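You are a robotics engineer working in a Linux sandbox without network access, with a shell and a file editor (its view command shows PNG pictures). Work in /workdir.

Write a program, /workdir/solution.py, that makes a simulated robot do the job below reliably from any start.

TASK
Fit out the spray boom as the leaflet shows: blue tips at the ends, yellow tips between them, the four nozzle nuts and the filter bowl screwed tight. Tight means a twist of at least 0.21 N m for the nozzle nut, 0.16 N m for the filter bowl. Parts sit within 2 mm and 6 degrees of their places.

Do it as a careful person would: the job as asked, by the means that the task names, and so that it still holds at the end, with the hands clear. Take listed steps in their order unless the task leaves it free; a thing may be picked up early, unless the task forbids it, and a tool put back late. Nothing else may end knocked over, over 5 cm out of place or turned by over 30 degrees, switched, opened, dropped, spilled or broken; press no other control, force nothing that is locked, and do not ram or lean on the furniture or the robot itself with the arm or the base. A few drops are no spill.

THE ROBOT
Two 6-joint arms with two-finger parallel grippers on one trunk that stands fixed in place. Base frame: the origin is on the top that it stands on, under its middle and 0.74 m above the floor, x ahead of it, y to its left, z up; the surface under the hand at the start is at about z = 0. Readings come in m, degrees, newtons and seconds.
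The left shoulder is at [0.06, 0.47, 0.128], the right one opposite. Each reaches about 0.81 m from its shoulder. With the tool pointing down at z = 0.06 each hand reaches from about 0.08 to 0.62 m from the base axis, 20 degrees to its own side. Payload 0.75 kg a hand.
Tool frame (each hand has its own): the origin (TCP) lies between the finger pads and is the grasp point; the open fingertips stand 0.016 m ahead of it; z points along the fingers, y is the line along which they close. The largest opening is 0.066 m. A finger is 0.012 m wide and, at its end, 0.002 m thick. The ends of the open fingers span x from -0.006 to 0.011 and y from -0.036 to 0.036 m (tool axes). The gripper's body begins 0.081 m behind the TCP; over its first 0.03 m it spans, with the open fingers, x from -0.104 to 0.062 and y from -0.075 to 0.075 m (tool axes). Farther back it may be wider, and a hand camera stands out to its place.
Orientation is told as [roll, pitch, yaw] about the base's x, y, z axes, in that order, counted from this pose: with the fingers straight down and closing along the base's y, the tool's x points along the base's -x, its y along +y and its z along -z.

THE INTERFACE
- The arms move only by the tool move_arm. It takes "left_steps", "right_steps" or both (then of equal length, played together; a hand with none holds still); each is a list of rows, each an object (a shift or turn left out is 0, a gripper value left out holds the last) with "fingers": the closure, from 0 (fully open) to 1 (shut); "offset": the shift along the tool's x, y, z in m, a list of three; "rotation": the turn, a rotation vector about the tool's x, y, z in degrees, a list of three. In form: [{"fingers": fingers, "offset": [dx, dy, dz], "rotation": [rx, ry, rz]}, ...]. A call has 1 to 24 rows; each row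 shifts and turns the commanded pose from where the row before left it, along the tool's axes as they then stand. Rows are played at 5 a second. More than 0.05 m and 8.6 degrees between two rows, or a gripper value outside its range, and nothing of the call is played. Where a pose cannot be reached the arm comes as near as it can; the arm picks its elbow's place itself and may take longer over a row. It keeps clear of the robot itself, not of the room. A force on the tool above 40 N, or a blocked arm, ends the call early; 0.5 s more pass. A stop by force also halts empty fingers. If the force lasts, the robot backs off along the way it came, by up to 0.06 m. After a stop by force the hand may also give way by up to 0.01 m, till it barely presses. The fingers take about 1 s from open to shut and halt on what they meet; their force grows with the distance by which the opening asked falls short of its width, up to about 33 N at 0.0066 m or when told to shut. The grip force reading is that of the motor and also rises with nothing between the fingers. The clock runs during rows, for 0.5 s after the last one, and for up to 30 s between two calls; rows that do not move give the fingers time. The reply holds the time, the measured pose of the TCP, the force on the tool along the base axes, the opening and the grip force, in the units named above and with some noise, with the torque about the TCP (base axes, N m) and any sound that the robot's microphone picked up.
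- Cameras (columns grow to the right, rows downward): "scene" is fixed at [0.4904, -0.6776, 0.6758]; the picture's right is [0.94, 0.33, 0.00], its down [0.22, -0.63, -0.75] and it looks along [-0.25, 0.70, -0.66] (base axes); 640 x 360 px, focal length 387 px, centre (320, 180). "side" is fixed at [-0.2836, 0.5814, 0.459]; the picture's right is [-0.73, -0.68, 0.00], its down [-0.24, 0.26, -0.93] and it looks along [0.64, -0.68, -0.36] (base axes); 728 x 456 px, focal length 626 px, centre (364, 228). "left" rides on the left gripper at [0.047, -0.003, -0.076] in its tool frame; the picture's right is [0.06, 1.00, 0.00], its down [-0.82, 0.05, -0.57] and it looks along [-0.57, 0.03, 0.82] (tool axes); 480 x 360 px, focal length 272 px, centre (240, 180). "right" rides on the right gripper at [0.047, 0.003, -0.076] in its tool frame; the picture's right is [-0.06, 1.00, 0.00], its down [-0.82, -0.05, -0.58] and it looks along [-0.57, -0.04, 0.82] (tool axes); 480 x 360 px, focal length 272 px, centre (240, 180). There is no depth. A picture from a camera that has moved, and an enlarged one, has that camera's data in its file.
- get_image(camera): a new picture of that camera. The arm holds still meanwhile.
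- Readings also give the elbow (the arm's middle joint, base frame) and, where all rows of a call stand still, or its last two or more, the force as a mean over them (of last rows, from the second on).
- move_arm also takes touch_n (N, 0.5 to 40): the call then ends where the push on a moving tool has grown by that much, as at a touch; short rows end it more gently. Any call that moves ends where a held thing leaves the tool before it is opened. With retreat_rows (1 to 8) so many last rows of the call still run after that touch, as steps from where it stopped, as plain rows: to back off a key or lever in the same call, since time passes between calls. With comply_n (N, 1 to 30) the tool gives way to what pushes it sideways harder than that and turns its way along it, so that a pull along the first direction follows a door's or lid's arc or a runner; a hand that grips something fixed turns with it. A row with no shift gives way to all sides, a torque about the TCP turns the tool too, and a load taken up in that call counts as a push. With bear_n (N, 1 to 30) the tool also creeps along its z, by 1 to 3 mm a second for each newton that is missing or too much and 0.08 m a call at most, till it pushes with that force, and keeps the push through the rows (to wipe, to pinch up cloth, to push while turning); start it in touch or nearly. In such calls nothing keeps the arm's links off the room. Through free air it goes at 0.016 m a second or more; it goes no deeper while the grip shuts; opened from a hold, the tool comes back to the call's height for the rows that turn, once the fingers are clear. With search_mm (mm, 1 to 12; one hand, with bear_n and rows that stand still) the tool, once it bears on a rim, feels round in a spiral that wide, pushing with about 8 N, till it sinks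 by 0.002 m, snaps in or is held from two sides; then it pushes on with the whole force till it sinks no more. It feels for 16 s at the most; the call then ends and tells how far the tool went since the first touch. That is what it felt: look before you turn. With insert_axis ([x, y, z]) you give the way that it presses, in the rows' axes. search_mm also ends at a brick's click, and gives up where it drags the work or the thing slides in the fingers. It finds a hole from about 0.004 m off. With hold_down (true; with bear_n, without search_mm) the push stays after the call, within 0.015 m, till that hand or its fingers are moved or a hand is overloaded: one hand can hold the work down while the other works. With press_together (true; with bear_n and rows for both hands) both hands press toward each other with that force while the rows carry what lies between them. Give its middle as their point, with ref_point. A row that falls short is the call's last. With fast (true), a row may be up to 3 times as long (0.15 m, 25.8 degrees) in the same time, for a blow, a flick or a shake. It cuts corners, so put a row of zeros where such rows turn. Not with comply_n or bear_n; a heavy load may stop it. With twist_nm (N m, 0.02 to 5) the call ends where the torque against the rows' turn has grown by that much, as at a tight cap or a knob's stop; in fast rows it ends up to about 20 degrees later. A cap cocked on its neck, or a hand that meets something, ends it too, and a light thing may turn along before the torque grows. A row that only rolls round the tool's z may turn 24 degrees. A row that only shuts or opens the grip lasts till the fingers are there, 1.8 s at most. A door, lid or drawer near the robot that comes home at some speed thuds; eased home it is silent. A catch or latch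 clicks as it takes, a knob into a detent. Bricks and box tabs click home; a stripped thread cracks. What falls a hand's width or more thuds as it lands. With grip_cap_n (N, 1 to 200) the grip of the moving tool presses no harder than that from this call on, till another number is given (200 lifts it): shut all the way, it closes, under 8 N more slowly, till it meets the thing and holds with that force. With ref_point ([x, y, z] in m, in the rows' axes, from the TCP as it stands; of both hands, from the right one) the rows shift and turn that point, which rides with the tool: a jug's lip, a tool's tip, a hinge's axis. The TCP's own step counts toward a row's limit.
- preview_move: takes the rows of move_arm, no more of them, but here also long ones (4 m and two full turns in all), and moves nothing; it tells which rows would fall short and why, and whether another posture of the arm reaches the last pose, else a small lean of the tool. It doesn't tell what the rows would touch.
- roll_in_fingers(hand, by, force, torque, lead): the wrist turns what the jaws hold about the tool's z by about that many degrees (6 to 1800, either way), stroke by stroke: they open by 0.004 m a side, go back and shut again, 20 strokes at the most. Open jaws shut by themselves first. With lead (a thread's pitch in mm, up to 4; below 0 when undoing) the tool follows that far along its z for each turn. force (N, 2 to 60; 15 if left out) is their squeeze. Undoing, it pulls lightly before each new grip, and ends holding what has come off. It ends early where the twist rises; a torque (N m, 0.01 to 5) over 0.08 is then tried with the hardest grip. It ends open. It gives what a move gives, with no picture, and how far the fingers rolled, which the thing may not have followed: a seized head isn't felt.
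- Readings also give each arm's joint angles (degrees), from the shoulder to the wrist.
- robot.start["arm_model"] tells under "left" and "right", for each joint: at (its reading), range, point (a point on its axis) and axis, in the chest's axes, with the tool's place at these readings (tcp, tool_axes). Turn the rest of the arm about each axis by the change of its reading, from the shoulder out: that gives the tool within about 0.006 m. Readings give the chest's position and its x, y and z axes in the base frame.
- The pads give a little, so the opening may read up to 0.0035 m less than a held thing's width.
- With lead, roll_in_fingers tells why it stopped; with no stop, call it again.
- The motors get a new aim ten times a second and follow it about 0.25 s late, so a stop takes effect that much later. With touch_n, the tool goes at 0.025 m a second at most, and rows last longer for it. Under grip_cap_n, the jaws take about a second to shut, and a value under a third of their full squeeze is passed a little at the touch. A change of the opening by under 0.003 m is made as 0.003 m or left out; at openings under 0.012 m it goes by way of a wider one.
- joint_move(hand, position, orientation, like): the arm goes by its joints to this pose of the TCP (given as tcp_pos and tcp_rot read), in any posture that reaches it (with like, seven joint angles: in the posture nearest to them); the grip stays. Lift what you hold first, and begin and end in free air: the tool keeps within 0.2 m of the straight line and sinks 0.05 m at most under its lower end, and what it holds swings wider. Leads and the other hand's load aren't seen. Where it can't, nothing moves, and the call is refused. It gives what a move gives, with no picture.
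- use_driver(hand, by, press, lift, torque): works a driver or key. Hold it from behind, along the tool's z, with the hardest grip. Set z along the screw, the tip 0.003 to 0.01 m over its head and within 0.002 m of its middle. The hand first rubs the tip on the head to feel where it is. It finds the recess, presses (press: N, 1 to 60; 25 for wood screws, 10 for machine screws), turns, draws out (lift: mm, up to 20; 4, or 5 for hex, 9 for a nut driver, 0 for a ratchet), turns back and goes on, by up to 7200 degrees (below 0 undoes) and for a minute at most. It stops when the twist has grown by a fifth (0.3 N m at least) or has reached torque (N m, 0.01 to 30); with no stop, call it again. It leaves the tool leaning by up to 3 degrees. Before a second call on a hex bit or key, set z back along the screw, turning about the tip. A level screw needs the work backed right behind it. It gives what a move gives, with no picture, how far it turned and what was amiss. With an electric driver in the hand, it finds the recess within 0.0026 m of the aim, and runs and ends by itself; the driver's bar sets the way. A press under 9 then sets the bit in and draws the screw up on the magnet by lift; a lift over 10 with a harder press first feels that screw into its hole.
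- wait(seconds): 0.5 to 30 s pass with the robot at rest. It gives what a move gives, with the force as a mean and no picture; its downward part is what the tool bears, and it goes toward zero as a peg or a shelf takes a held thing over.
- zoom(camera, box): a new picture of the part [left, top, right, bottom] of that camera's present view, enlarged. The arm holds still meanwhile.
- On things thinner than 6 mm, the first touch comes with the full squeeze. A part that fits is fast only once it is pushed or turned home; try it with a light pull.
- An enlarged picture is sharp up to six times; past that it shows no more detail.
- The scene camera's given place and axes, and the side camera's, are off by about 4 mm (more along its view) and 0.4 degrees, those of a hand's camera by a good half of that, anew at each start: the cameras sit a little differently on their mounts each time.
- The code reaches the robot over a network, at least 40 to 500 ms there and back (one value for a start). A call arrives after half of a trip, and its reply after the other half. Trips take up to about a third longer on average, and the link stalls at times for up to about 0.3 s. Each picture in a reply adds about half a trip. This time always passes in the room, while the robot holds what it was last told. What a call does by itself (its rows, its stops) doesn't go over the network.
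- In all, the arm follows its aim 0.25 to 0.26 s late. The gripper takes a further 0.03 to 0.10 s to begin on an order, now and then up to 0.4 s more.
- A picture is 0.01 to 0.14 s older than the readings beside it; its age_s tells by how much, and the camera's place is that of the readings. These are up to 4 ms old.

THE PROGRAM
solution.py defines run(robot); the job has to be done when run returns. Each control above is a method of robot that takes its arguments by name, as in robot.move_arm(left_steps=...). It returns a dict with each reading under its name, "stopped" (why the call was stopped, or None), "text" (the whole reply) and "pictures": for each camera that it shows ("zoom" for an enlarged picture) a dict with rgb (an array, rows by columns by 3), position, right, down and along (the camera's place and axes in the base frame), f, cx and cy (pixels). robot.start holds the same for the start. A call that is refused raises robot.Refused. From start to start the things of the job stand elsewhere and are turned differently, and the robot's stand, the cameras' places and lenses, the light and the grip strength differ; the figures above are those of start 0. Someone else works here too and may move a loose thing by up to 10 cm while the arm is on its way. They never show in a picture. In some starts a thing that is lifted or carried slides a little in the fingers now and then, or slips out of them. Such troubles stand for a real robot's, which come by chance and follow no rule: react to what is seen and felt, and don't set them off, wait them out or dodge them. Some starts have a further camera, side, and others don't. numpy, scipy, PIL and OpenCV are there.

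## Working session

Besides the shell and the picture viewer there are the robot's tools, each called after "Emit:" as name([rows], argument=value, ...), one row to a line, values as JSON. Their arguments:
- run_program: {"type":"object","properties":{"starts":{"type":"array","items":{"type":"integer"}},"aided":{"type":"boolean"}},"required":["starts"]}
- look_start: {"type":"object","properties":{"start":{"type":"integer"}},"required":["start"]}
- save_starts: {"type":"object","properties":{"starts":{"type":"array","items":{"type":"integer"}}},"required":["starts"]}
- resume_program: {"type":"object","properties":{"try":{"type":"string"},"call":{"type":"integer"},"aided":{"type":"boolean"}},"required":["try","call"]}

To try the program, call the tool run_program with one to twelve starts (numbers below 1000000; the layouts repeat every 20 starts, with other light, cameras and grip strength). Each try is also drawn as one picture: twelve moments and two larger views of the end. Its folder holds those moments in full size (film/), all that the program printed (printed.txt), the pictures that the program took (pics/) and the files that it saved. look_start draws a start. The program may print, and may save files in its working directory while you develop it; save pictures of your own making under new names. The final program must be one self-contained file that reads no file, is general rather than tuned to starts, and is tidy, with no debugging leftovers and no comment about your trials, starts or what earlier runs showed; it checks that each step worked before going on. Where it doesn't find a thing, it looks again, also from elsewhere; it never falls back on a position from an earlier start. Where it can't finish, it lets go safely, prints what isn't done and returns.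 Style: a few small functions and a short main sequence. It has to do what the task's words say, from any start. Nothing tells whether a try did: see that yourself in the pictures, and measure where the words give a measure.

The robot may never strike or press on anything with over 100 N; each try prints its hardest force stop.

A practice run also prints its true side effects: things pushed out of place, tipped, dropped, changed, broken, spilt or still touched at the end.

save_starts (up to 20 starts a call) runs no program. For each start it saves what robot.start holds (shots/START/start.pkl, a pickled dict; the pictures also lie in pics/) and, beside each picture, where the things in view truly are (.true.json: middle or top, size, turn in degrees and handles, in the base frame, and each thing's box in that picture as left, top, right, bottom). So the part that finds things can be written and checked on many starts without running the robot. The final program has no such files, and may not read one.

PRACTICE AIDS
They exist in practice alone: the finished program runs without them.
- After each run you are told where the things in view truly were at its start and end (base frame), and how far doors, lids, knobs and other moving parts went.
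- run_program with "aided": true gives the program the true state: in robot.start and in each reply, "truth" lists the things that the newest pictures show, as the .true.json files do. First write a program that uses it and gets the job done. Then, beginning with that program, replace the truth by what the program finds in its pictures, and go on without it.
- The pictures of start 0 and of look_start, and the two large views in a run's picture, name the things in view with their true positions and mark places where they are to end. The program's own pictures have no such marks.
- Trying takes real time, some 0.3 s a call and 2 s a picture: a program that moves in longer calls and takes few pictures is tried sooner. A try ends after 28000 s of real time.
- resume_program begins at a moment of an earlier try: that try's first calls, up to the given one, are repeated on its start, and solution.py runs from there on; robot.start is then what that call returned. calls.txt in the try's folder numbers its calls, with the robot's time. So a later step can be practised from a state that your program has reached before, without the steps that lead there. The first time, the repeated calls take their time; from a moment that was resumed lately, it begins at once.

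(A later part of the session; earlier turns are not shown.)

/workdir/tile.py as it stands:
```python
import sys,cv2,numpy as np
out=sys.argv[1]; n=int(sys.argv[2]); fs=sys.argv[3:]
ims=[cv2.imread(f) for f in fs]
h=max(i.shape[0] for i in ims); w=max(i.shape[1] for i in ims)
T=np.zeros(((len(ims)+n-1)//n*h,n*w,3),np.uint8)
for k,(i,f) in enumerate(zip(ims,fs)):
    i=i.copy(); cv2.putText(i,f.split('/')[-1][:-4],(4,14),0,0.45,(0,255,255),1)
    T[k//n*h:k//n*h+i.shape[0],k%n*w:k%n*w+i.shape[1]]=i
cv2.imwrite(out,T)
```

View /workdir/v/a.png

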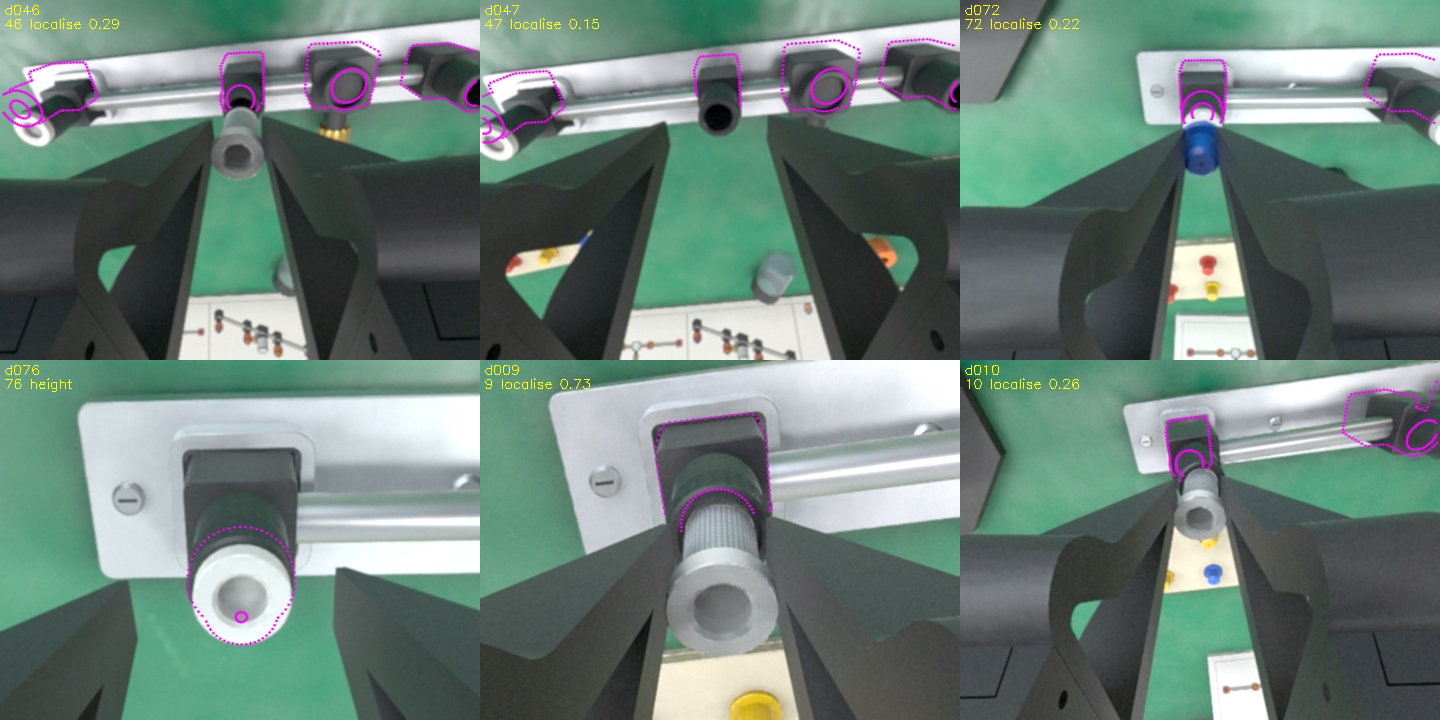

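```bash
cd /workdir/runs; for s in 228 223; do echo == $s; a=$(grep -n "===== put blue tip 180" 029_start$s/log.txt | head -1 | cut -d: -f1); b=$(grep -n ">>> Setback: the blue tip has left" 029_start$s/log.txt | head -1 | cut -d: -f1); sed -n "${a},${b}p" 029_start$s/log.txt | grep -v "survey\|plan\|pick\|hold\|offset\|lim 6" | cut -c1-150; done
```

```text
== 228
[506] ===== put blue tip 180 clock 714.4
[536]    sink 11.7->5.9 (to -12.0) off [ 0.4 -0.8] F 4.8->10.5 lim 5 bend 8.2 steps 7 -0/1/-0
[542]    go missed [ 280. -420.  200.] 0/0/0 [10.5  1.3  8.8] [-1.   0.8 -0.3]
[565]    fit localise [ 2.1 -1.4  3. ] [0.7 0.3 0.3] 0.77 120 d101
[574]    fit localise [-0.8  0.1  1. ] [ 0.1 -0.1  0.1] 0.68 130 d103 d104
[586]    sink 80.6->66.5 (to 65.0) off [ 0.5 -0.5] F 5.0->19.9 lim 12 bend 14.2 steps 12 -0/0/-0
[588] ===== secure blue tip 180 clock 829.4
[590]    fit localise [ 0.1 -0.6  1.3] [0.4 0.7 0.5] 0.73 73 d105
[591]    fit localise [ 0.3 -0.2  0.5] [0.1 0.4 0.1] 0.80 122 d106 d107
[591]   height blue tip [ 1.4 -0.4 64.5] 0.98 share 0.97 True d108 truth [155. 128.] foot 69 tilt 1
[591] ===== put yellow tip -60 clock 831.1
[617]    fit localise [ 0.3 -1.  -0.3] [ 1.2 -1.2  0.9] 0.72 290 d112
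[627]    fit localise [-0.1  0.  -0.1] [ 0.1 -0.1 -0. ] 0.66 292 d114 d115
[637]    sink 82.3->69.0 (to 65.0) off [-0.1  0.4] F 1.0->17.1 lim 12 bend 12.4 steps 10 0/1/0
[639] ===== secure yellow tip -60 clock 895.3
[641]    fit localise [-0.9 -0.3  0.2] [ 0.3 -0.5  0.2] 0.71 217 d116
[642]    fit localise [ 0.1 -0.1  0.1] [ 0.   0.2 -0. ] 0.67 273 d117 d118
[642]   height yellow tip [ 0.5  1.2 69.3] 1.00 share 0.98 True d119 truth [ 156. -109.] foot 69 tilt 0
[642] ===== put yellow tip 60 clock 896.9
[666]    fit localise [ 1.1 -0.2  0.9] [0.1 0.2 0.2] 0.67 255 d123
[673]    fit localise [0.1 0.1 0.2] [0.1 0.1 0. ] 0.63 273 d125 d126
[686]    sink 81.4->69.8 (to 65.0) off [0.5 0.2] F 5.3->19.6 lim 12 bend 13.8 steps 13 -0/0/0
[688] ===== secure yellow tip 60 clock 955.8
[696]    fit localise [-2.7  1.4 -5.3] [-1.5 -1.2 -0.8] 0.63 223 d127
[697]    fit localise [-0.1 -0.2 -0.1] [ 0.1  0.  -0. ] 0.60 259 d128 d129
[697]   height yellow tip [ 0.4  0.2 69.6] 1.00 share 0.98 True d130 truth [156.  10.] foot 69 tilt 1
[697] ===== put nut -180 clock 976.5
[721]    fit localise [-1.3  2.5  1.5] [-1.6 -0.1 -0.6] 0.70 128 d134
[721]    tipshare 0.95
[729]    fit localise [ 0.1 -0.5  0.3] [-0.1  0.1 -0.1] 0.73 148 d136 d137
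[754]    sink 96.7->62.5 (to 61.0) off [ 0.2 -1.5] F 6.4->16.1 lim 5 bend 2.6 steps 25 0/0/-1
[756] ===== put nut 180 clock 1051.3
[781]    fit localise [ 1.7 -0.8  3.3] [ 0.4 -0.3  0.1] 0.59 112 d141
[781] >>> Setback: the blue tip has left its place
== 223
[587] ===== put blue tip 180 clock 882.1
[615]    sink 12.9->5.1 (to -12.0) off [-0.3  0.6] F 3.4->13.0 lim 5 bend 4.2 steps 6 -0/1/-0
[644]    fit localise [-1.1 -1.8  3. ] [0.8 0.1 0.3] 0.79 122 d114
[653]    fit localise [-0.1 -0.2  1.1] [ 0.3 -0.2  0.1] 0.71 133 d116 d117
[663]    sink 78.9->67.3 (to 65.0) off [ 0.6 -0.3] F 5.4->20.6 lim 12 bend 12.0 steps 10 -0/0/0
[665] ===== secure blue tip 180 clock 1005.3
[667]    fit localise [ 0.1 -1.4  1.7] [0.6 1.4 0.8] 0.81 83 d118
[668]    fit localise [0.5 0.1 0.2] [0.  0.4 0. ] 0.81 129 d119 d120
[668]   height blue tip [ 1.5 -0.6 64.9] 1.00 share 0.97 True d121 truth [155. 128.] foot 69 tilt 2
[668] ===== put yellow tip -60 clock 1007.0
[693]    fit localise [-1.2 -1.7  0.3] [ 0.8 -0.4  0.5] 0.75 289 d125
[704]    fit localise [-0.2  0.3  0.5] [-0.2  0.  -0.1] 0.65 265 d127 d128
[714]    sink 80.7->68.8 (to 65.0) off [0.7 0.3] F 4.6->18.2 lim 12 bend 16.2 steps 10 1/1/0
[716] ===== secure yellow tip -60 clock 1077.9
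[718]    fit localise [-0.3 -0.3 -0.6] [ 0.3 -0.2  0.1] 0.70 207 d129
[719]    fit localise [0.2 0.1 0.1] [-0.   0.2 -0. ] 0.65 259 d130 d131
[719]   height yellow tip [ 0.2  0.6 69.5] 1.00 share 0.97 True d132 truth [ 155. -110.] foot 69 tilt 0
[719] ===== put yellow tip 60 clock 1079.7
[741]    fit localise [-2.6 -0.1  0.3] [-0.2 -0.7  0.3] 0.68 279 d136
[748]    fit localise [ 0.1 -0.   0.6] [-0.1  0.1  0.2] 0.66 289 d138 d139
[762]    sink 78.9->68.9 (to 65.0) off [0.5 1.1] F 4.9->18.8 lim 12 bend 15.9 steps 14 -0/-0/0
[764] ===== secure yellow tip 60 clock 1141.9
[772]    fit localise [ 0.9 -1.2 -3.4] [ 0.4 -0.8 -0.1] 0.47 135 d140
[773]    fit localise [-0.1 -0.2  0.1] [ 0.1 -0.1  0.1] 0.49 199 d141 d142
[773]   height yellow tip [-0.3  2.2 67.4] 0.79 share 0.97 True d143 truth [154.  10.] foot 69 tilt 1
[773] ===== put nut -180 clock 1163.4
[778]    go missed [326.7   1.4 160. ] 0/0/0 [ 8.4 -3.9  0. ] [0.3 0.5 0.4]
[796]    fit localise [1.7 2.7 1.9] [-1.1  0.7 -1.2] 0.77 154 d147
[796]    tipshare 0.93
[804]    fit localise [ 0.3 -0.6  0. ] [ 0.   0.2 -0.2] 0.79 182 d149 d150
[827]    sink 96.9->65.4 (to 61.0) off [ 1.  -0.1] F 5.6->12.9 lim 5 bend 2.4 steps 23 0/-2/-0
[829] ===== put nut 180 clock 1245.6
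[853]    fit localise [0.2 0.7 0.6] [-0.2  1.  -0.1] 0.51 99 d154
[853] >>> Setback: the blue tip has left its place
```

```bash
cd /workdir/runs; python3 ../tile.py /workdir/v/a.png 3 029_start228/d105.jpg 029_start228/d123.jpg 029_start228/d141.jpg 029_start223/d136.jpg 029_start223/d140.jpg 029_start223/d154.jpg; grep -h "TEXT" 029_start2*/log.txt | grep -v "left_\|right_\|chest\|joints allow\|clock" | cut -c1-200 | head -20
```

```text
[645] TEXT left hand out of reach, approached as far as the arm can: row 12 (row 12: the arm would meet the robot's body; short by 0.015 m and 0.0 degrees)
[745] TEXT left hand out of reach, approached as far as the arm can: row 24 (row 24: the arm is stretched; short by 0.005 m and 0.0 degrees)
[1059] TEXT stops so far: 1, the hardest at 40 N
[1059] TEXT stopped in row 1 (left hand): the force on the tool passed its limit at 40 N (the readings are from after the stop); the commanded pose is now the measured one
[1060] TEXT heard: thud
[1447] TEXT stopped in row 6 (right hand): the force on the tool passed its limit at 42 N (the readings are from after the stop); the commanded pose is now the measured one
[1425] TEXT left hand out of reach, approached as far as the arm can: row 1 (row 1: the arm can't take that pose from this posture; short by 0.0 m and 3.0 degrees)
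```

View /workdir/v/a.png

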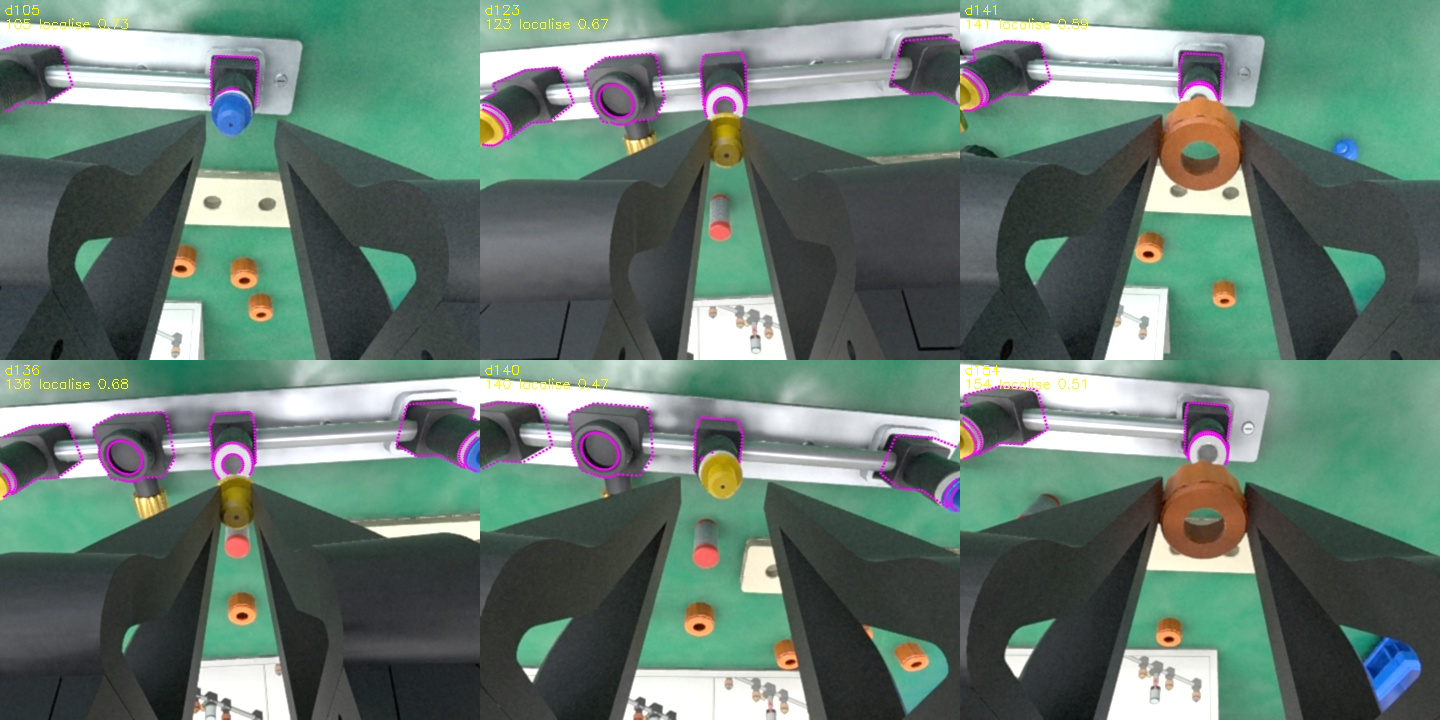

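```bash
cd /workdir/runs; ls 029_start228/film 029_start223/film | tr '\n' ' '; echo; b=$(grep -n ">>> Setback: the blue tip has left" 029_start223/log.txt | head -1 | cut -d: -f1); tail -n +$b 029_start223/log.txt | grep  ">>>\|=====\|plan\|lim 5\|lim 12\|thud" | cut -c1-150 | head -70
```

```text
029_start223/film: 00_0s.png 01_83s.png 02_163s.png 03_316s.png 04_499s.png 05_857s.png 06_1055s.png 07_1479s.png 08_1835s.png 09_2508s.png 10_2930s.png 11_3277s.png  029_start228/film: 00_0s.png 01_58s.png 02_164s.png 03_263s.png 04_509s.png 05_778s.png 06_1073s.png 07_1350s.png 08_1843s.png 09_2272s.png 10_2948s.png 11_3261s.png 
[853] >>> Setback: the blue tip has left its place
[864]    sink 11.0->-0.9 (to -11.8) off [-0.7  0.5] F 5.8->12.3 lim 5 bend 2.1 steps 7 15/-0/1
[892] ===== put blue tip 180 clock 1367.2
[899] >>> Setback: no loose blue tip is in sight
[924] ===== put blue tip 180 clock 1454.8
[932] >>> Setback: no loose blue tip is in sight
[957] ===== put blue tip 180 clock 1546.7
[965]  plan blue tip left 0.1 [ 11.6 185.3  15.2] tilt 0 merit 0.86 0/0/0
[969]  plan blue tip left 0.0 [ -2.5 180.9  14.2] tilt 0 merit 0.91 0/0/0
[1005]    sink 81.0->66.1 (to 65.0) off [ 0.2 -0.6] F 4.1->17.8 lim 12 bend 6.4 steps 11 -0/1/-1
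[1007] ===== secure blue tip 180 clock 1640.9
[1010] ===== put nut 180 clock 1642.8
[1013]  plan nut left 0.3 [344.6 158.1  10.3] tilt 0 merit 0.83 45/0/0
[1017]  plan nut left 0.2 [345.5 169.2   8.9] tilt 0 merit 0.83 0/0/0
[1059] >>> Setback: the left arm was stopped: stopped in row 1 (left hand): the force on the tool passed its limit at 40 N (the readings are from afte
[1060] TEXT heard: thud
[1069]    sink 9.5->-1.5 (to -14.3) off [-0.   0.3] F 4.8->9.4 lim 5 bend 0.9 steps 6 -1/0/0
[1096] ===== put nut 180 clock 1784.1
[1103]  plan nut left 0.3 [347.5 162.   10.6] tilt 0 merit 0.90 15/0/0
[1107]  plan nut left 0.3 [348.3 170.7   9.4] tilt 0 merit 0.84 -30/0/0
[1126] >>> Setback: the blue tip has left its place
[1138]    sink 10.6->-3.2 (to -13.1) off [ 1.9 -1.3] F 4.9->10.3 lim 5 bend 2.2 steps 8 -30/1/0
[1166] ===== put blue tip 180 clock 1941.5
[1174]  plan blue tip left 9.4 [ 96.3 133.4   5.6] tilt 108 merit 0.85 179/48/0 put [175. 200.   0.] -15/-60/0
[1178]  plan blue tip left 12.2 [104.3 122.3   4.1] tilt 108 merit 0.80 -179/48/0 put [175. 200.   0.] -15/-60/0
[1222]    sink 12.6->-7.7 (to -12.0) off [0.5 1.7] F 5.0->10.5 lim 5 bend 1.0 steps 20 -16/-57/1
[1225]  plan blue tip left 0.1 [175. 200.  16.] tilt 0 merit 1.00 -15/0/0
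[1230]  plan blue tip left 0.1 [185.4 196.4  14.6] tilt 0 merit 0.90 30/0/0
[1268]    sink 80.6->65.6 (to 65.0) off [ 0.5 -0.9] F 6.0->17.9 lim 12 bend 5.3 steps 10 0/0/-0
[1270] ===== secure blue tip 180 clock 2134.3
[1273] ===== put nut 180 clock 2136.2
[1276]  plan nut left 0.2 [350.1 162.5  11.3] tilt 0 merit 0.80 0/0/0
[1280]  plan nut left 0.1 [350.3 168.9   9. ] tilt 0 merit 0.84 15/0/0
[1325]    sink 97.3->61.1 (to 61.0) off [1.1 1.8] F 5.5->9.2 lim 5 bend 1.8 steps 19 0/-0/1
[1327] ===== put nut -60 clock 2206.9
[1327]  plan nut left 2.6 [391.6 248.2  11.1] tilt 0 merit 0.84 -15/0/0 put [300.  -0.   0.] -15/0/0
[1331]  plan nut left 2.5 [391.1 258.5   9. ] tilt 0 merit 0.80 -45/0/0 put [300.  -0.   0.] -15/0/0
[1360]    sink 13.0->-2.8 (to -12.0) off [-1.1  0.4] F 4.6->9.5 lim 5 bend 2.1 steps 9 -15/-0/-0
[1363]  plan nut right 0.3 [300.  -0.  11.] tilt 0 merit 1.00 -15/0/0
[1368]  plan nut right 0.0 [295.8   4.8  13.8] tilt 0 merit 0.93 -15/0/0
[1386] >>> Setback: the yellow tip has left its place
[1399]    sink 15.9->2.7 (to -7.0) off [-0.5 -0.4] F 4.9->10.4 lim 5 bend 4.8 steps 9 -14/-0/0
[1431] ===== put yellow tip -60 clock 2409.8
[1436]  plan yellow tip right 13.1 [70.  18.6  6. ] tilt 108 merit 0.85 -7/48/0 put [ 100. -200.    0.] 0/-60/0
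[1440]  plan yellow tip right 12.5 [70.6 12.3  5.3] tilt 108 merit 0.90 -3/48/-0 put [ 100. -200.    0.] 0/-60/0
[1447] >>> Setback: the right arm was stopped: stopped in row 6 (right hand): the force on the tool passed its limit at 42 N (the readings are from af
[1474] ===== put yellow tip -60 clock 2528.1
[1479]  plan yellow tip right 20.8 [ 99.5 -96.    5.3] tilt 108 merit 0.85 44/22/-0 put [ 296.1 -135.3   11.1] 105/22/-0
[1483]  plan yellow tip right 21.0 [101.6 -99.5   4.7] tilt 108 merit 0.88 44/22/-0 put [ 296.1 -135.3   11.1] 105/22/-0
[1510]    sink 24.0->11.4 (to -0.9) off [-0.   0.1] F 4.8->12.5 lim 5 bend 3.4 steps 8 105/23/-0
[1513]  plan yellow tip right 9.3 [ 300.  -150.     6.1] tilt 108 merit 1.00 -75/48/0 put [ 350. -175.    0.] -15/-60/0
[1518]  plan yellow tip right 10.3 [ 297.6 -148.1    5.3] tilt 108 merit 0.90 -72/48/0 put [ 350. -175.    0.] -15/-60/0
[1540]    sink 12.0->7.0 (to -12.0) off [ 0.5 -0.1] F 3.9->11.0 lim 5 bend 3.0 steps 4 -16/-58/2
[1543]  plan yellow tip right 0.1 [ 350. -175.   16.] tilt 0 merit 1.00 0/0/0
[1548]  plan yellow tip right 1.3 [ 344.5 -168.7   16.2] tilt 0 merit 0.71 0/0/0
[1584]    sink 82.0->73.1 (to 65.0) off [0.3 0.6] F 5.6->19.2 lim 12 bend 10.5 steps 10 -0/1/1
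[1605]    sink 81.1->69.6 (to 65.0) off [1.3 1.5] F 4.9->17.2 lim 12 bend 7.2 steps 9 1/7/1
[1607] ===== secure yellow tip -60 clock 2769.2
[1610] ===== put nut -60 clock 2771.1
[1613]  plan nut right 0.4 [294.4   5.3  12.3] tilt 0 merit 0.91 60/0/0
[1617]  plan nut right 0.4 [292.9   3.1  11.6] tilt 0 merit 0.84 -90/0/0
[1664]    sink 95.1->64.7 (to 61.0) off [-0.1 -0.2] F 2.3->14.2 lim 5 bend 5.2 steps 18 0/-2/-0
[1666] ===== put nut 60 clock 2850.3
[1666]  plan nut left 0.9 [391.8 104.9  10.2] tilt 0 merit 0.90 -165/0/0
[1671]  plan nut left 1.3 [390.  106.3   9.2] tilt 0 merit 0.76 165/0/0
[1693] >>> Setback: the yellow tip has left its place
[1704]    sink 9.0->1.1 (to -14.0) off [-0.7  0.6] F 4.9->8.4 lim 5 bend 2.1 steps 5 165/-3/-0
[1734] ===== put yellow tip 60 clock 3015.1
[1742]  plan yellow tip left 12.4 [72.4 13.5  5.7] tilt 108 merit 0.85 -3/48/0 put [325. 150.   0.] -105/-60/0
[1746]  plan yellow tip left 12.3 [71.  14.4  5.6] tilt 108 merit 0.84 -3/48/0 put [325. 150.   0.] -105/-60/0
```

```bash
cd /workdir/runs; for s in 224 225 226 229 230 231 228 223; do echo == $s; grep -A14 "===== put nut" 029_start$s/log.txt | grep "lim 5 \|offset" | grep -v "to -1" | cut -c1-110 | sed 's/   */ /g' | paste - - | cut -c1-170; done
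```

```text
== 224
[636] offset [-0.5 0.1 97.4] tilt 0.7	[658] sink 97.4->61.9 (to 61.0) off [ 0.6 -0.9] F 5.9->12.9 lim 5 bend 5.2 steps 22 0/-1/-0
[691] offset [ 0.6 -0.4 97. ] tilt 0.3	[710] sink 97.0->61.6 (to 61.0) off [-0. 0.] F 5.7->11.8 lim 5 bend 7.0 steps 19 -1/-1/1
[838] offset [-1.3 1.8 95.6] tilt 0.9	[842] sink 95.6->90.0 (to 61.0) off [-0.2 -1.6] F -3.2->2.9 lim 5 bend 11.9 steps 4 0/-2/1
== 225
[675] offset [-0.4 -0.5 96. ] tilt 0.2	[695] sink 96.0->65.6 (to 61.0) off [0.4 0.6] F 4.0->11.3 lim 5 bend 6.9 steps 20 0/-1/-0
[727] offset [ 1.3 -0.2 93.9] tilt 0.5	[745] sink 93.9->62.5 (to 61.0) off [-0.2 0.3] F 5.4->11.5 lim 5 bend 5.5 steps 18 -0/0/-0
[886] offset [ 0.1 -0.1 96.8] tilt 0.3	[907] sink 96.8->67.0 (to 61.0) off [ 0.2 -0.2] F 1.9->11.1 lim 5 bend 15.8 steps 21 -0/-1/1
== 226
[768] offset [ 0.4 0.3 95.9] tilt 0.0	[788] sink 95.9->61.9 (to 61.0) off [0. 0.8] F 4.9->11.1 lim 5 bend 1.9 steps 20 -1/-0/-1
[819] offset [ 2. 0.2 95.8] tilt 0.8	[840] sink 95.8->68.4 (to 61.0) off [ 0.4 -1. ] F 2.7->7.5 lim 5 bend 15.1 steps 21 1/2/1
[871] offset [ 1.4 1.3 95.2] tilt 0.5	[888] sink 95.2->64.6 (to 61.0) off [-0.1 0.4] F 5.5->12.4 lim 5 bend 3.6 steps 17 -0/-1/0
== 229
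[944] offset [ 0.1 -0.8 95.7] tilt 0.1	[963] sink 95.7->62.2 (to 61.0) off [0.6 1. ] F 5.2->13.5 lim 5 bend 2.3 steps 19 -0/-0/0
[993] offset [ 0.6 0.6 94.4] tilt 0.8	[1017] sink 94.4->64.8 (to 61.0) off [ 0.3 -0.1] F 2.0->7.7 lim 5 bend 18.0 steps 24 -0/-0/0
[1049] offset [ 0. -0.6 95.6] tilt 0.2	[1067] sink 95.6->64.7 (to 61.0) off [1.1 0.3] F 5.8->11.8 lim 5 bend 4.9 steps 18 -0/-1/0
== 230
[806] offset [-0.1 0.8 97.2] tilt 0.4	[826] sink 97.2->63.3 (to 61.0) off [-0. 0.] F 5.3->16.4 lim 5 bend 9.6 steps 20 -0/1/0
== 231
[742] offset [ 1.6 -1.3 94.3] tilt 0.2	[758] sink 94.3->64.6 (to 61.0) off [0.3 0.1] F 3.9->9.9 lim 5 bend 1.1 steps 16 -0/-0/-0
== 228
[729] offset [-0.1 0.4 96.7] tilt 0.1	[754] sink 96.7->62.5 (to 61.0) off [ 0.2 -1.5] F 6.4->16.1 lim 5 bend 2.6 steps 25 0/0/-1
== 223
[804] offset [ 0. 0.4 96.9] tilt 0.3	[827] sink 96.9->65.4 (to 61.0) off [ 1. -0.1] F 5.6->12.9 lim 5 bend 2.4 steps 23 0/-2/-0
```

```bash
cd /workdir && ls && wc -l src/*.py && cat build.py && cat src/a_geometry.py src/b_shapes.py src/c_fit.py
```

```text
bias.pkl
build.py
cams0.pkl
dbg.py
dev.py
exp
f1.py
f2.py
f3.py
f4.py
f5.py
f6.py
f7.py
f8.py
fitdev.py
kin.py
lay.py
old
pics
plansim.py
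rect.py
runs
shots
solution.py
sp.py
sq.py
src
start0
sv.py
t1.py
t2.py
t3.py
t4.py
t5.py
t6.py
t7.py
tile.py
v
   89 src/a_geometry.py
  136 src/b_shapes.py
  190 src/c_fit.py
  234 src/d_arm.py
  108 src/e_find.py
  109 src/f_plan.py
   95 src/g_bench.py
  216 src/h_skills.py
   54 src/z_main.py
 1231 total
import sys,glob
s=''.join(open(f).read() for f in sorted(glob.glob('/workdir/src/[a-y]_*.py')))
import base64
for f in sys.argv[1:] or ['/workdir/src/z_main.py']:
    s+='STATE=%r\n'%base64.b64encode(open(f,'rb').read()) if f.endswith('.pkl') else open(f).read()
open('/workdir/solution.py','w').write(s)
compile(s,'solution.py','exec')
print(len(s.splitlines()),'lines')
"""Fit out the spray boom: strainers, tips, nuts, line filter and bowl, in the leaflet's order.

The arms' readings are too coarse for these fits, so all fine work is steered by the hand
cameras: outlines of the boom, the parts and the fingertips are fitted to the pictures' edges.
Lengths are in metres, except in the tables of shapes, which are in millimetres.
"""
from collections import namedtuple
from copy import copy
from dataclasses import dataclass
from functools import cache

import cv2
import numpy as np
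from numpy.linalg import inv, norm
from scipy.ndimage import map_coordinates
from scipy.spatial.transform import Rotation

MM = 0.001
DEG = np.pi / 180
UP = np.array([0.0, 0.0, 1.0])
POINTING_DOWN = np.diag([-1.0, 1.0, -1.0])


class Trouble(Exception):
    """A step did not work out."""


# ---------------------------------------------------------------- geometry

def pose(position=(0, 0, 0), axes=np.eye(3)):
    frame = np.eye(4)
    frame[:3, :3], frame[:3, 3] = axes, position
    return frame


def turn(vector):
    return cv2.Rodrigues(np.asarray(vector, float))[0]


def turn_vector(axes):
    return Rotation.from_matrix(axes).as_rotvec()


def carry(frame, points):
    return np.asarray(points) @ frame[:3, :3].T + frame[:3, 3]


def nudged(frame, change, pivot=None):
    """The frame shifted by change[:3] and turned by change[3:] about the pivot."""
    pivot = frame[:3, 3] if pivot is None else pivot
    spin = turn(change[3:])
    return pose(pivot + change[:3] - spin @ pivot, spin) @ frame


def gap(frame, goal):
    """The shift and the turn that take the frame to the goal."""
    return np.r_[goal[:3, 3] - frame[:3, 3], turn_vector(goal[:3, :3] @ frame[:3, :3].T)]


def raised(frame, height):
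    return pose(height * UP) @ frame


def unit(vector):
    return vector / np.maximum(norm(vector, axis=-1, keepdims=True), 1e-12)


def swing(start, end):
    """The least turn that takes one direction to another."""
    axis = np.cross(start, end)
    return turn(unit(axis) * np.arctan2(norm(axis), start @ end))


def degrees_between(a, b):
    return np.arccos(np.clip((unit(a) * unit(b)).sum(-1), -1, 1)) / DEG


def level_match(frames, others):
    """The shift and turn along the table that take some frames nearest to others."""
    ends = [[0, -0.07, 0], [0, 0.07, 0]]
    a, b = (np.vstack([carry(frame, ends) for frame in group]) * [1, 1, 0] for group in (frames, others))
    spin = turn(np.angle(np.vdot((a - a.mean(0)) @ [1, 1j, 0], (b - b.mean(0)) @ [1, 1j, 0])) * UP)
    return pose(b.mean(0) - spin @ a.mean(0), spin)


def down(x, y, z, yaw=0, pitch=0):
    return pose([x, y, z], turn(yaw * DEG * UP) @ turn([0, pitch * DEG, 0]) @ POINTING_DOWN)


# ---------------------------------------------------------------- shapes

# A convex piece of a thing, with the tone that is stronger inside its outline than outside.
# A mark is a flat patch that shows only from the side that its normal points to.
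Piece = namedtuple("Piece", "tone points normal", defaults=[None])


def lathe(*profile, y=0):
    a = np.arange(36) * 10 * DEG
    return MM * np.vstack([np.c_[r * np.cos(a), y + r * np.sin(a), z + 0 * a] for r, z in profile])


def block(half_x, half_y, heights, corner, y=0):
    a = (np.arange(20) + 0.5) * 18 * DEG
    rim = np.c_[np.cos(a), np.sin(a)]
    rim = np.sign(rim) * (np.array([half_x, half_y]) - corner) + corner * rim + [0, y]
    return MM * np.vstack([np.c_[rim, z + 0 * a] for z in heights])


def placed(shape, frame):
    return [Piece(p.tone, carry(frame, p.points), None if p.normal is None else frame[:3, :3] @ p.normal)
            for p in shape]


def tip_shape(tone):
    return [Piece(tone, lathe((4.2, 0), (4.7, 0.5), (4.7, 4))),
            Piece(tone, lathe((9.5, 4), (9.5, 6.5))),
            Piece(tone, lathe((6, 6.5), (6, 17.4), (4.3, 19))),
            Piece("hole", lathe((0.9, 19)), UP)]


SHAPES = {
    "strainer": [Piece("pale", lathe((6.5, 0), (7, 0.5), (7, 26))),
                 Piece("white", lathe((9.5, 26), (9.5, 30))),
                 Piece("hole", lathe((5, 29)), UP)],
    "blue tip": tip_shape("blue"),
    "yellow tip": tip_shape("yellow"),
    "red tip": tip_shape("red"),
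    "nut": [Piece("red", lathe((14.2, 0), (14.2, 17))),
            Piece("red", lathe((13.75, 17), (13.75, 19.3), (13, 20))),
            Piece("dark", lathe((6.5, 20)), UP),
            Piece("dark", lathe((10.8, 0)), -UP)],
    "filter": [Piece("red", lathe((8.5, 0), (9, 0.5), (9, 4.5))),
               Piece("grey", lathe((9, 4.5), (9, 36))),
               Piece("red", lathe((9, 36), (9, 41), (8, 42)))],
    "bowl": [Piece("grey", lathe((16.5, 13), (16.5, 47.8), (15.3, 49))),
             Piece("dark", lathe((17.6, 0), (17.6, 13))),
             Piece("white", lathe((16.5, 47.8)), UP)],
}

# colour, eye: the colour that gives a part away, and the height on its axis at which it shows.
# pinch, width: the height at which the pads take it, and its width there.
# tilts: the angles between its axis and the vertical at which it can rest on the table.
# meets, guided, enters, home: its foot's heights where it first passes something on the boom,
#     where the boom begins to guide it, where it may be let go, and where it is fitted.
# push: the force in N with which it is put in while it is held.
# press: the fingers' opening for pressing it home. tight: the twist in N m, if it is screwed on.
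Kind = namedtuple("Kind", "colour eye pinch width tilts meets guided enters home push press tight")
KINDS = {
    "strainer": Kind("white", 29, 26, 19, (0, 85, 180), 68, 67, 60, 43, 8, 12.5, 0),
    "blue tip": Kind("blue", 9, 16, 12, (0, 108), 73, 72, 69, 69, 12, 0, 0),
    "yellow tip": Kind("yellow", 9, 16, 12, (0, 108), 73, 72, 69, 69, 12, 0, 0),
    "red tip": Kind("red", 9, 16, 12, (0,), 73, 72, 69, 69, 12, 0, 0),
    "nut": Kind("orange", 12, 11, 29, (0, 90, 180), 88, 69, 65, 59, 5, 0, 0.21),
    "filter": Kind("red", 40, 34, 18, (0, 90), 52, 51, 47, 44, 15, 0, 0),
    "bowl": Kind("glass", 30, 35, 33, (0, 92, 180), 86, 53, 48, 41, 5, 0, 0.16),
}


@dataclass(eq=False)
class Part:
    kind: str
    frame: np.ndarray
    merit: float = 1

    @property
    def sizes(self):
        return KINDS[self.kind]

    @property
    def shape(self):
        return placed(SHAPES[self.kind], self.frame)

    @property
    def points(self):
        return np.vstack([piece.points for piece in self.shape])

    @property
    def middle(self):
        return carry(self.frame, UP * self.sizes.pinch * MM)

    @property
    def top(self):
        return self.points[:, 2].max()

    @property
    def tilt(self):
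        return degrees_between(self.frame[:3, 2], UP)


def resting(kind, tilt, heading):
    """The frame of a part that rests on the table with its middle over the origin."""
    part = Part(kind, pose(axes=turn(heading * DEG * UP) @ turn([0, tilt * DEG, 0])))
    return pose(-np.r_[part.middle[:2], part.points[:, 2].min()]) @ part.frame


def attitudes(kind, step):
    """The tilts and headings at which a part can rest, upright first."""
    return [(tilt, heading) for tilt in KINDS[kind].tilts for heading in range(0, 360 if tilt % 180 else 1, step)]


# The boom's frame lies on the table under the filter neck, with y along the pipe
# and x toward the brass inlet.
STEMS = (-180, -60, 60, 180)
INLET = np.array([35, 0, 27]) * MM
PLATE = [Piece("white", np.vstack([block(24, half, [10], 4) for half in range(225, 0, -20)]))]
BOOM = ([Piece("dark", block(12.65, 12.65, [10.4 if abs(y) < 100 else 18, 39.8], 2.5, y)) for y in STEMS]
        + [Piece("dark", block(16, 17.5, [10.4, 39.8], 3))]
        + [Piece("dark", lathe((13.5, 40), (13.5, 51), (12.5, 52))), Piece("hole", lathe((9.3, 50.8)), UP)]
        + [Piece("dark", lathe((10.5, 40), (10.5, 67), (9.5, 68), y=y)) for y in STEMS]
        + [Piece("hole", lathe((7.3, 66.9), y=y), UP) for y in STEMS])
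PIPES = [block(13, 193, [10, 40], 5), block(15, 12, [10, 40], 5) + INLET * [1, 0, 0]]
BOOM_ROOM = PIPES + [block(18, 198, [10, 88], 10), PLATE[0].points]

# Corners of one finger in the tool's frame, with y counted from its pad.
FINGERTIP = MM * np.array([[8.64, 0.03, 16.44], [-1.13, -0.1, 16.06], [8.64, 1.64, 16.44], [-1.13, 1.64, 16.06],
                           [14.68, 14.97, -14], [-12.12, 3.05, -14]])
FINGER_ROOT = MM * np.array([[20, 3, -35], [20, 26, -35], [-20, 26, -35], [-20, 3, -35], [25, 70, -50], [-25, 5, -50]])
HAND = MM * np.array([[x, y, -75] for x in (-104, -52, 0, 62) for y in (-75, -25, 25, 75)]
                     + [[x, y, z] for x in (-45, 45) for y in (-35, 35) for z in (-150, -220)] + [[-110, 0, -130]])


def finger_pair(corners, opening):
    return [(corners + [0, opening / 2, 0]) * [1, side, 1] for side in (-1, 1)]


# ---------------------------------------------------------------- fitting outlines to pictures

TONES = {
    "red": lambda r, g, b: (r - g) / 70,
    "grey": lambda r, g, b: ((r + b) / 2 - g) / 35,
    "pale": lambda r, g, b: np.minimum(((r + b) / 2 - g) / 35, r / 140 - 1),
    "blue": lambda r, g, b: (b - (r + g) / 2) / 90,
    "yellow": lambda r, g, b: ((r + g) / 2 - b) / 90,
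    "white": lambda r, g, b: r / 90,
    "dark": lambda r, g, b: -np.minimum(np.maximum(g, b), 120) / 60,
    "hole": lambda r, g, b: -1.5 * np.log((r + g + b) / 3 + 12),
}
COLOURS = {
    "mat": lambda r, g, b: (g > 1.12 * r + 4) & (g > 1.07 * b + 2),
    "orange": lambda r, g, b: (r > 1.45 * g + 10) & (g > 1.3 * b),
    "red": lambda r, g, b: (r > 1.45 * g + 10) & (g < 1.3 * b),
    "yellow": lambda r, g, b: (g > 1.45 * b + 15) & (r > 0.95 * g) & (r < 1.45 * g + 10),
    "blue": lambda r, g, b: (b > 1.15 * g + 10) & (b > 1.3 * r + 10),
    "white": lambda r, g, b: (b > 0.88 * r) & (r > 0.88 * g) & (b > 140),
    "glass": lambda r, g, b: (b > 1.05 * r) & (b > 0.9 * g) & (b < 1.2 * g) & (g > 55) & (r < 170),
}


def white_balance(picture):
    """The gains that give the green mat its usual tint and brightness."""
    r, g, b = picture["rgb"].reshape(-1, 3).T.astype(float)
    mat = (g > 1.8 * r) & (g > 1.15 * b) & (g > 35)
    if mat.sum() < 1000:
        return np.ones(3)
    cast = np.median(b[mat] / g[mat]) / 0.72
    return np.array([cast ** 0.6, 1, 1 / cast]) * 120 / np.median(g[mat])


class View:
    """A picture, its camera's pose, and the part of it that the fingers hide."""

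    def __init__(self, picture, camera, gains):
        self.rgb = cv2.GaussianBlur((picture["rgb"] * gains).astype(np.float32), (0, 0), 0.7)
        self.camera = camera
        self.focal, self.centre = picture["f"], np.array([picture["cx"], picture["cy"]])
        self.hidden = np.zeros(self.rgb.shape[:2], np.uint8)
        self.tones = {}

    def tone(self, name):
        if name not in self.tones:
            self.tones[name] = TONES[name](*self.rgb.transpose(2, 0, 1))
        return self.tones[name]

    def colour(self, name):
        return COLOURS[name](*self.rgb.transpose(2, 0, 1)) * (1 - self.hidden).astype(np.float32)

    def depth(self, points):
        return (points - self.camera[:3, 3]) @ self.camera[:3, 2]

    def project(self, points):
        local = (points - self.camera[:3, 3]) @ self.camera[:3, :3]
        return local[..., :2] / np.maximum(local[..., 2:], 0.005) * self.focal + self.centre

    def on_level(self, pixels, height):
        """Where the rays through these pixels meet a level plane."""
        flat = (np.asarray(pixels, float) - self.centre) / self.focal
        rays = flat @ self.camera[:3, :2].T + self.camera[:3, 2]
        return self.camera[:3, 3] + rays * (height - self.camera[2, 3]) / np.minimum(rays[..., 2:], -0.05)

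    def cover(self, points, margin=0):
        """Mask of the convex hull of the points."""
        mask = np.zeros_like(self.hidden)
        hull = cv2.convexHull(np.round(8 * (self.project(points) - 0.5)).astype(np.int32))
        cv2.fillConvexPoly(mask, hull, 1, shift=3)
        if margin:
            cv2.polylines(mask, [hull], True, 1, 2 * margin, shift=3)
        return mask

    def hiding(self, points):
        view = copy(self)
        view.hidden = self.hidden | self.cover(points, int(self.focal / 130))
        return view

    def share(self, colour, mask):
        """How much of what is in sight within the mask has this colour."""
        return self.colour(colour)[mask > 0].sum() / max((mask > self.hidden).sum(), 1)

    def shows(self, pixels, border=3):
        height, width = self.hidden.shape
        inside = (pixels >= border).all(-1) & (pixels < [width - border, height - border]).all(-1)
        columns, rows = np.where(inside[..., None], pixels, 0).astype(int).T
        return inside & (self.hidden[rows, columns] == 0).T

    def sample(self, image, pixels):
        return map_coordinates(image, [pixels[..., 1] - 0.5, pixels[..., 0] - 0.5], order=1, mode="nearest")


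def outline(view, shape):
    """Visible points on the outlines of a shape's pieces, their outward normals and their tones."""
    hulls = []
    for piece in shape:
        points = piece.points[view.depth(piece.points) > 0.02]
        facing = piece.normal is None or unit(view.camera[:3, 3] - piece.points[0]) @ piece.normal > 0.4
        if len(points) > 2 and facing:
            pixels = view.project(points)
            order = cv2.convexHull(pixels.astype(np.float32), returnPoints=False)[:, 0]
            sides = np.roll(pixels[order], -1, 0) - pixels[order]
            hulls.append((piece, points[order], pixels[order], sides, unit(sides[:, ::-1] * [1, -1])))
    found = [(np.zeros((0, 3)), np.zeros((0, 2)), np.zeros(0, "U6"))]
    for n, (piece, corners, _, sides, normals) in enumerate(hulls):
        ends = np.r_[0, np.cumsum(norm(sides, axis=1))]
        at = np.interp(np.arange(0, ends[-1], np.clip(ends[-1] / 60, 2, 6)), ends, np.arange(len(ends)))
        side, share = np.minimum(at.astype(int), len(corners) - 1), at[:, None] % 1
        points = corners[side] * (1 - share) + np.roll(corners, -1, 0)[side] * share
        pixels = view.project(points)
        keep = view.shows(pixels)
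        for m, (other, _, other_pixels, _, other_normals) in enumerate(hulls):
            merges = other.tone == piece.tone and piece.normal is None
            if m != n and other.normal is None and (merges or m > n) and keep.any():
                outside = (pixels @ other_normals.T - (other_pixels * other_normals).sum(1)).max(1)
                keep &= outside > (0.3 * np.sign(m - n) if merges else 1.5)
        found.append((points[keep], normals[side[keep]], np.full(keep.sum(), piece.tone, "U6")))
    return [np.concatenate(column) for column in zip(*found)]


def edge_offsets(view, pixels, normals, tones, reach):
    """How far along each normal its tone falls off, in pixels (nan where it doesn't)."""
    steps = np.arange(-reach - 1, reach + 1.01, 0.5)
    profiles = np.zeros((len(pixels), len(steps)))
    for name in set(tones):
        mine = tones == name
        profiles[mine] = view.sample(view.tone(name), pixels[mine, None] + steps[:, None] * normals[mine, None])
    fall, steps = profiles[:, :-4] - profiles[:, 4:], steps[2:-2]
    before, peak, after = fall[:, :-2], fall[:, 1:-1], fall[:, 2:]
    merit = np.where((peak >= before) & (peak > after) & (peak > 0.1), np.sqrt(np.abs(peak)), 0)
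    best = np.arange(len(pixels)), np.argmax(merit * np.exp(-0.5 * (steps[1:-1] / reach) ** 2), axis=1)
    bend = np.minimum(before[best] - 2 * peak[best] + after[best], -1e-6)
    return np.where(merit[best] > 0, steps[1:-1][best[1]] + 0.25 * (before[best] - after[best]) / bend, np.nan)


Fit = namedtuple("Fit", "frame score count")


def fit_edges(views, edges, frame, spread, reach, pivot=None):
    """Move a frame till its edges lie on the pictures' edges.

    edges(view, frame) lists them; spread says how far each shift and turn about the pivot is
    likely to go; reach is how far the first search for edges goes. The score is the share of
    edge points that found their match.
    """
    pivot = frame[:3, 3] if pivot is None else pivot
    spread, change, matched = np.asarray(spread, float), np.zeros(6), [np.zeros(0)]
    for step in range(9):
        now, normal, target, matched = nudged(frame, change, pivot), np.eye(6), -change / (spread + 1e-12), []
        for view in views:
            points, normals, tones = edges(view, now)
            if len(points) < 6:
                matched.append(np.zeros(1))
                continue
            pixels = view.project(points)
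            per_metre = view.focal / np.median(view.depth(points))
            close = max(1.0, 0.3 * MM * per_metre)
            search = max(2 * close, reach * per_metre * 0.62 ** step)
            offsets = edge_offsets(view, pixels, normals, tones, search)
            matched.append(np.abs(offsets) < close)
            weights = np.nan_to_num(1 / (1 + (3 * offsets / search) ** 2)) / (0.7 * search) ** 2
            arms = points - pivot - change[:3]
            motions = [np.broadcast_to(e, arms.shape) for e in np.eye(3)] + [np.cross(e, arms) for e in np.eye(3)]
            slopes = np.array([((view.project(points + 1e-5 * m) - pixels) * normals).sum(1) for m in motions])
            slopes *= 1e5 * spread[:, None]
            normal += slopes * weights @ slopes.T
            target += slopes * weights @ np.nan_to_num(offsets)
        change = change + spread * np.linalg.solve(normal, target)
    matched = np.concatenate(matched)
    return Fit(nudged(frame, change, pivot), matched.mean(), int(matched.sum()))


def fit_shape(views, shape, frame, spread, reach, pivot=None):
    return fit_edges(views, lambda view, now: outline(view, placed(shape, now)), frame, spread, reach, pivot)


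def finger_edges(view, tool, opening):
    """Points, normals and tones of the fingertips' outlines."""
    points, normals = [], []
    for side, corners in zip((-1, 1), finger_pair(FINGERTIP, opening)):
        corners = carry(tool, corners)
        for a, b, count in ((4, 2, 20), (2, 0, 3), (0, 1, 16), (1, 5, 20)):
            points.append(np.linspace(corners[a], corners[b], count + 4)[2:-2])
            along = unit(view.project(corners[b]) - view.project(corners[a]))
            normals.append(np.tile(side * along[::-1] * [-1, 1], (count, 1)))
    points, normals = np.vstack(points), np.vstack(normals)
    keep = view.shows(view.project(points))
    return points[keep], normals[keep], np.full(keep.sum(), "dark")
```

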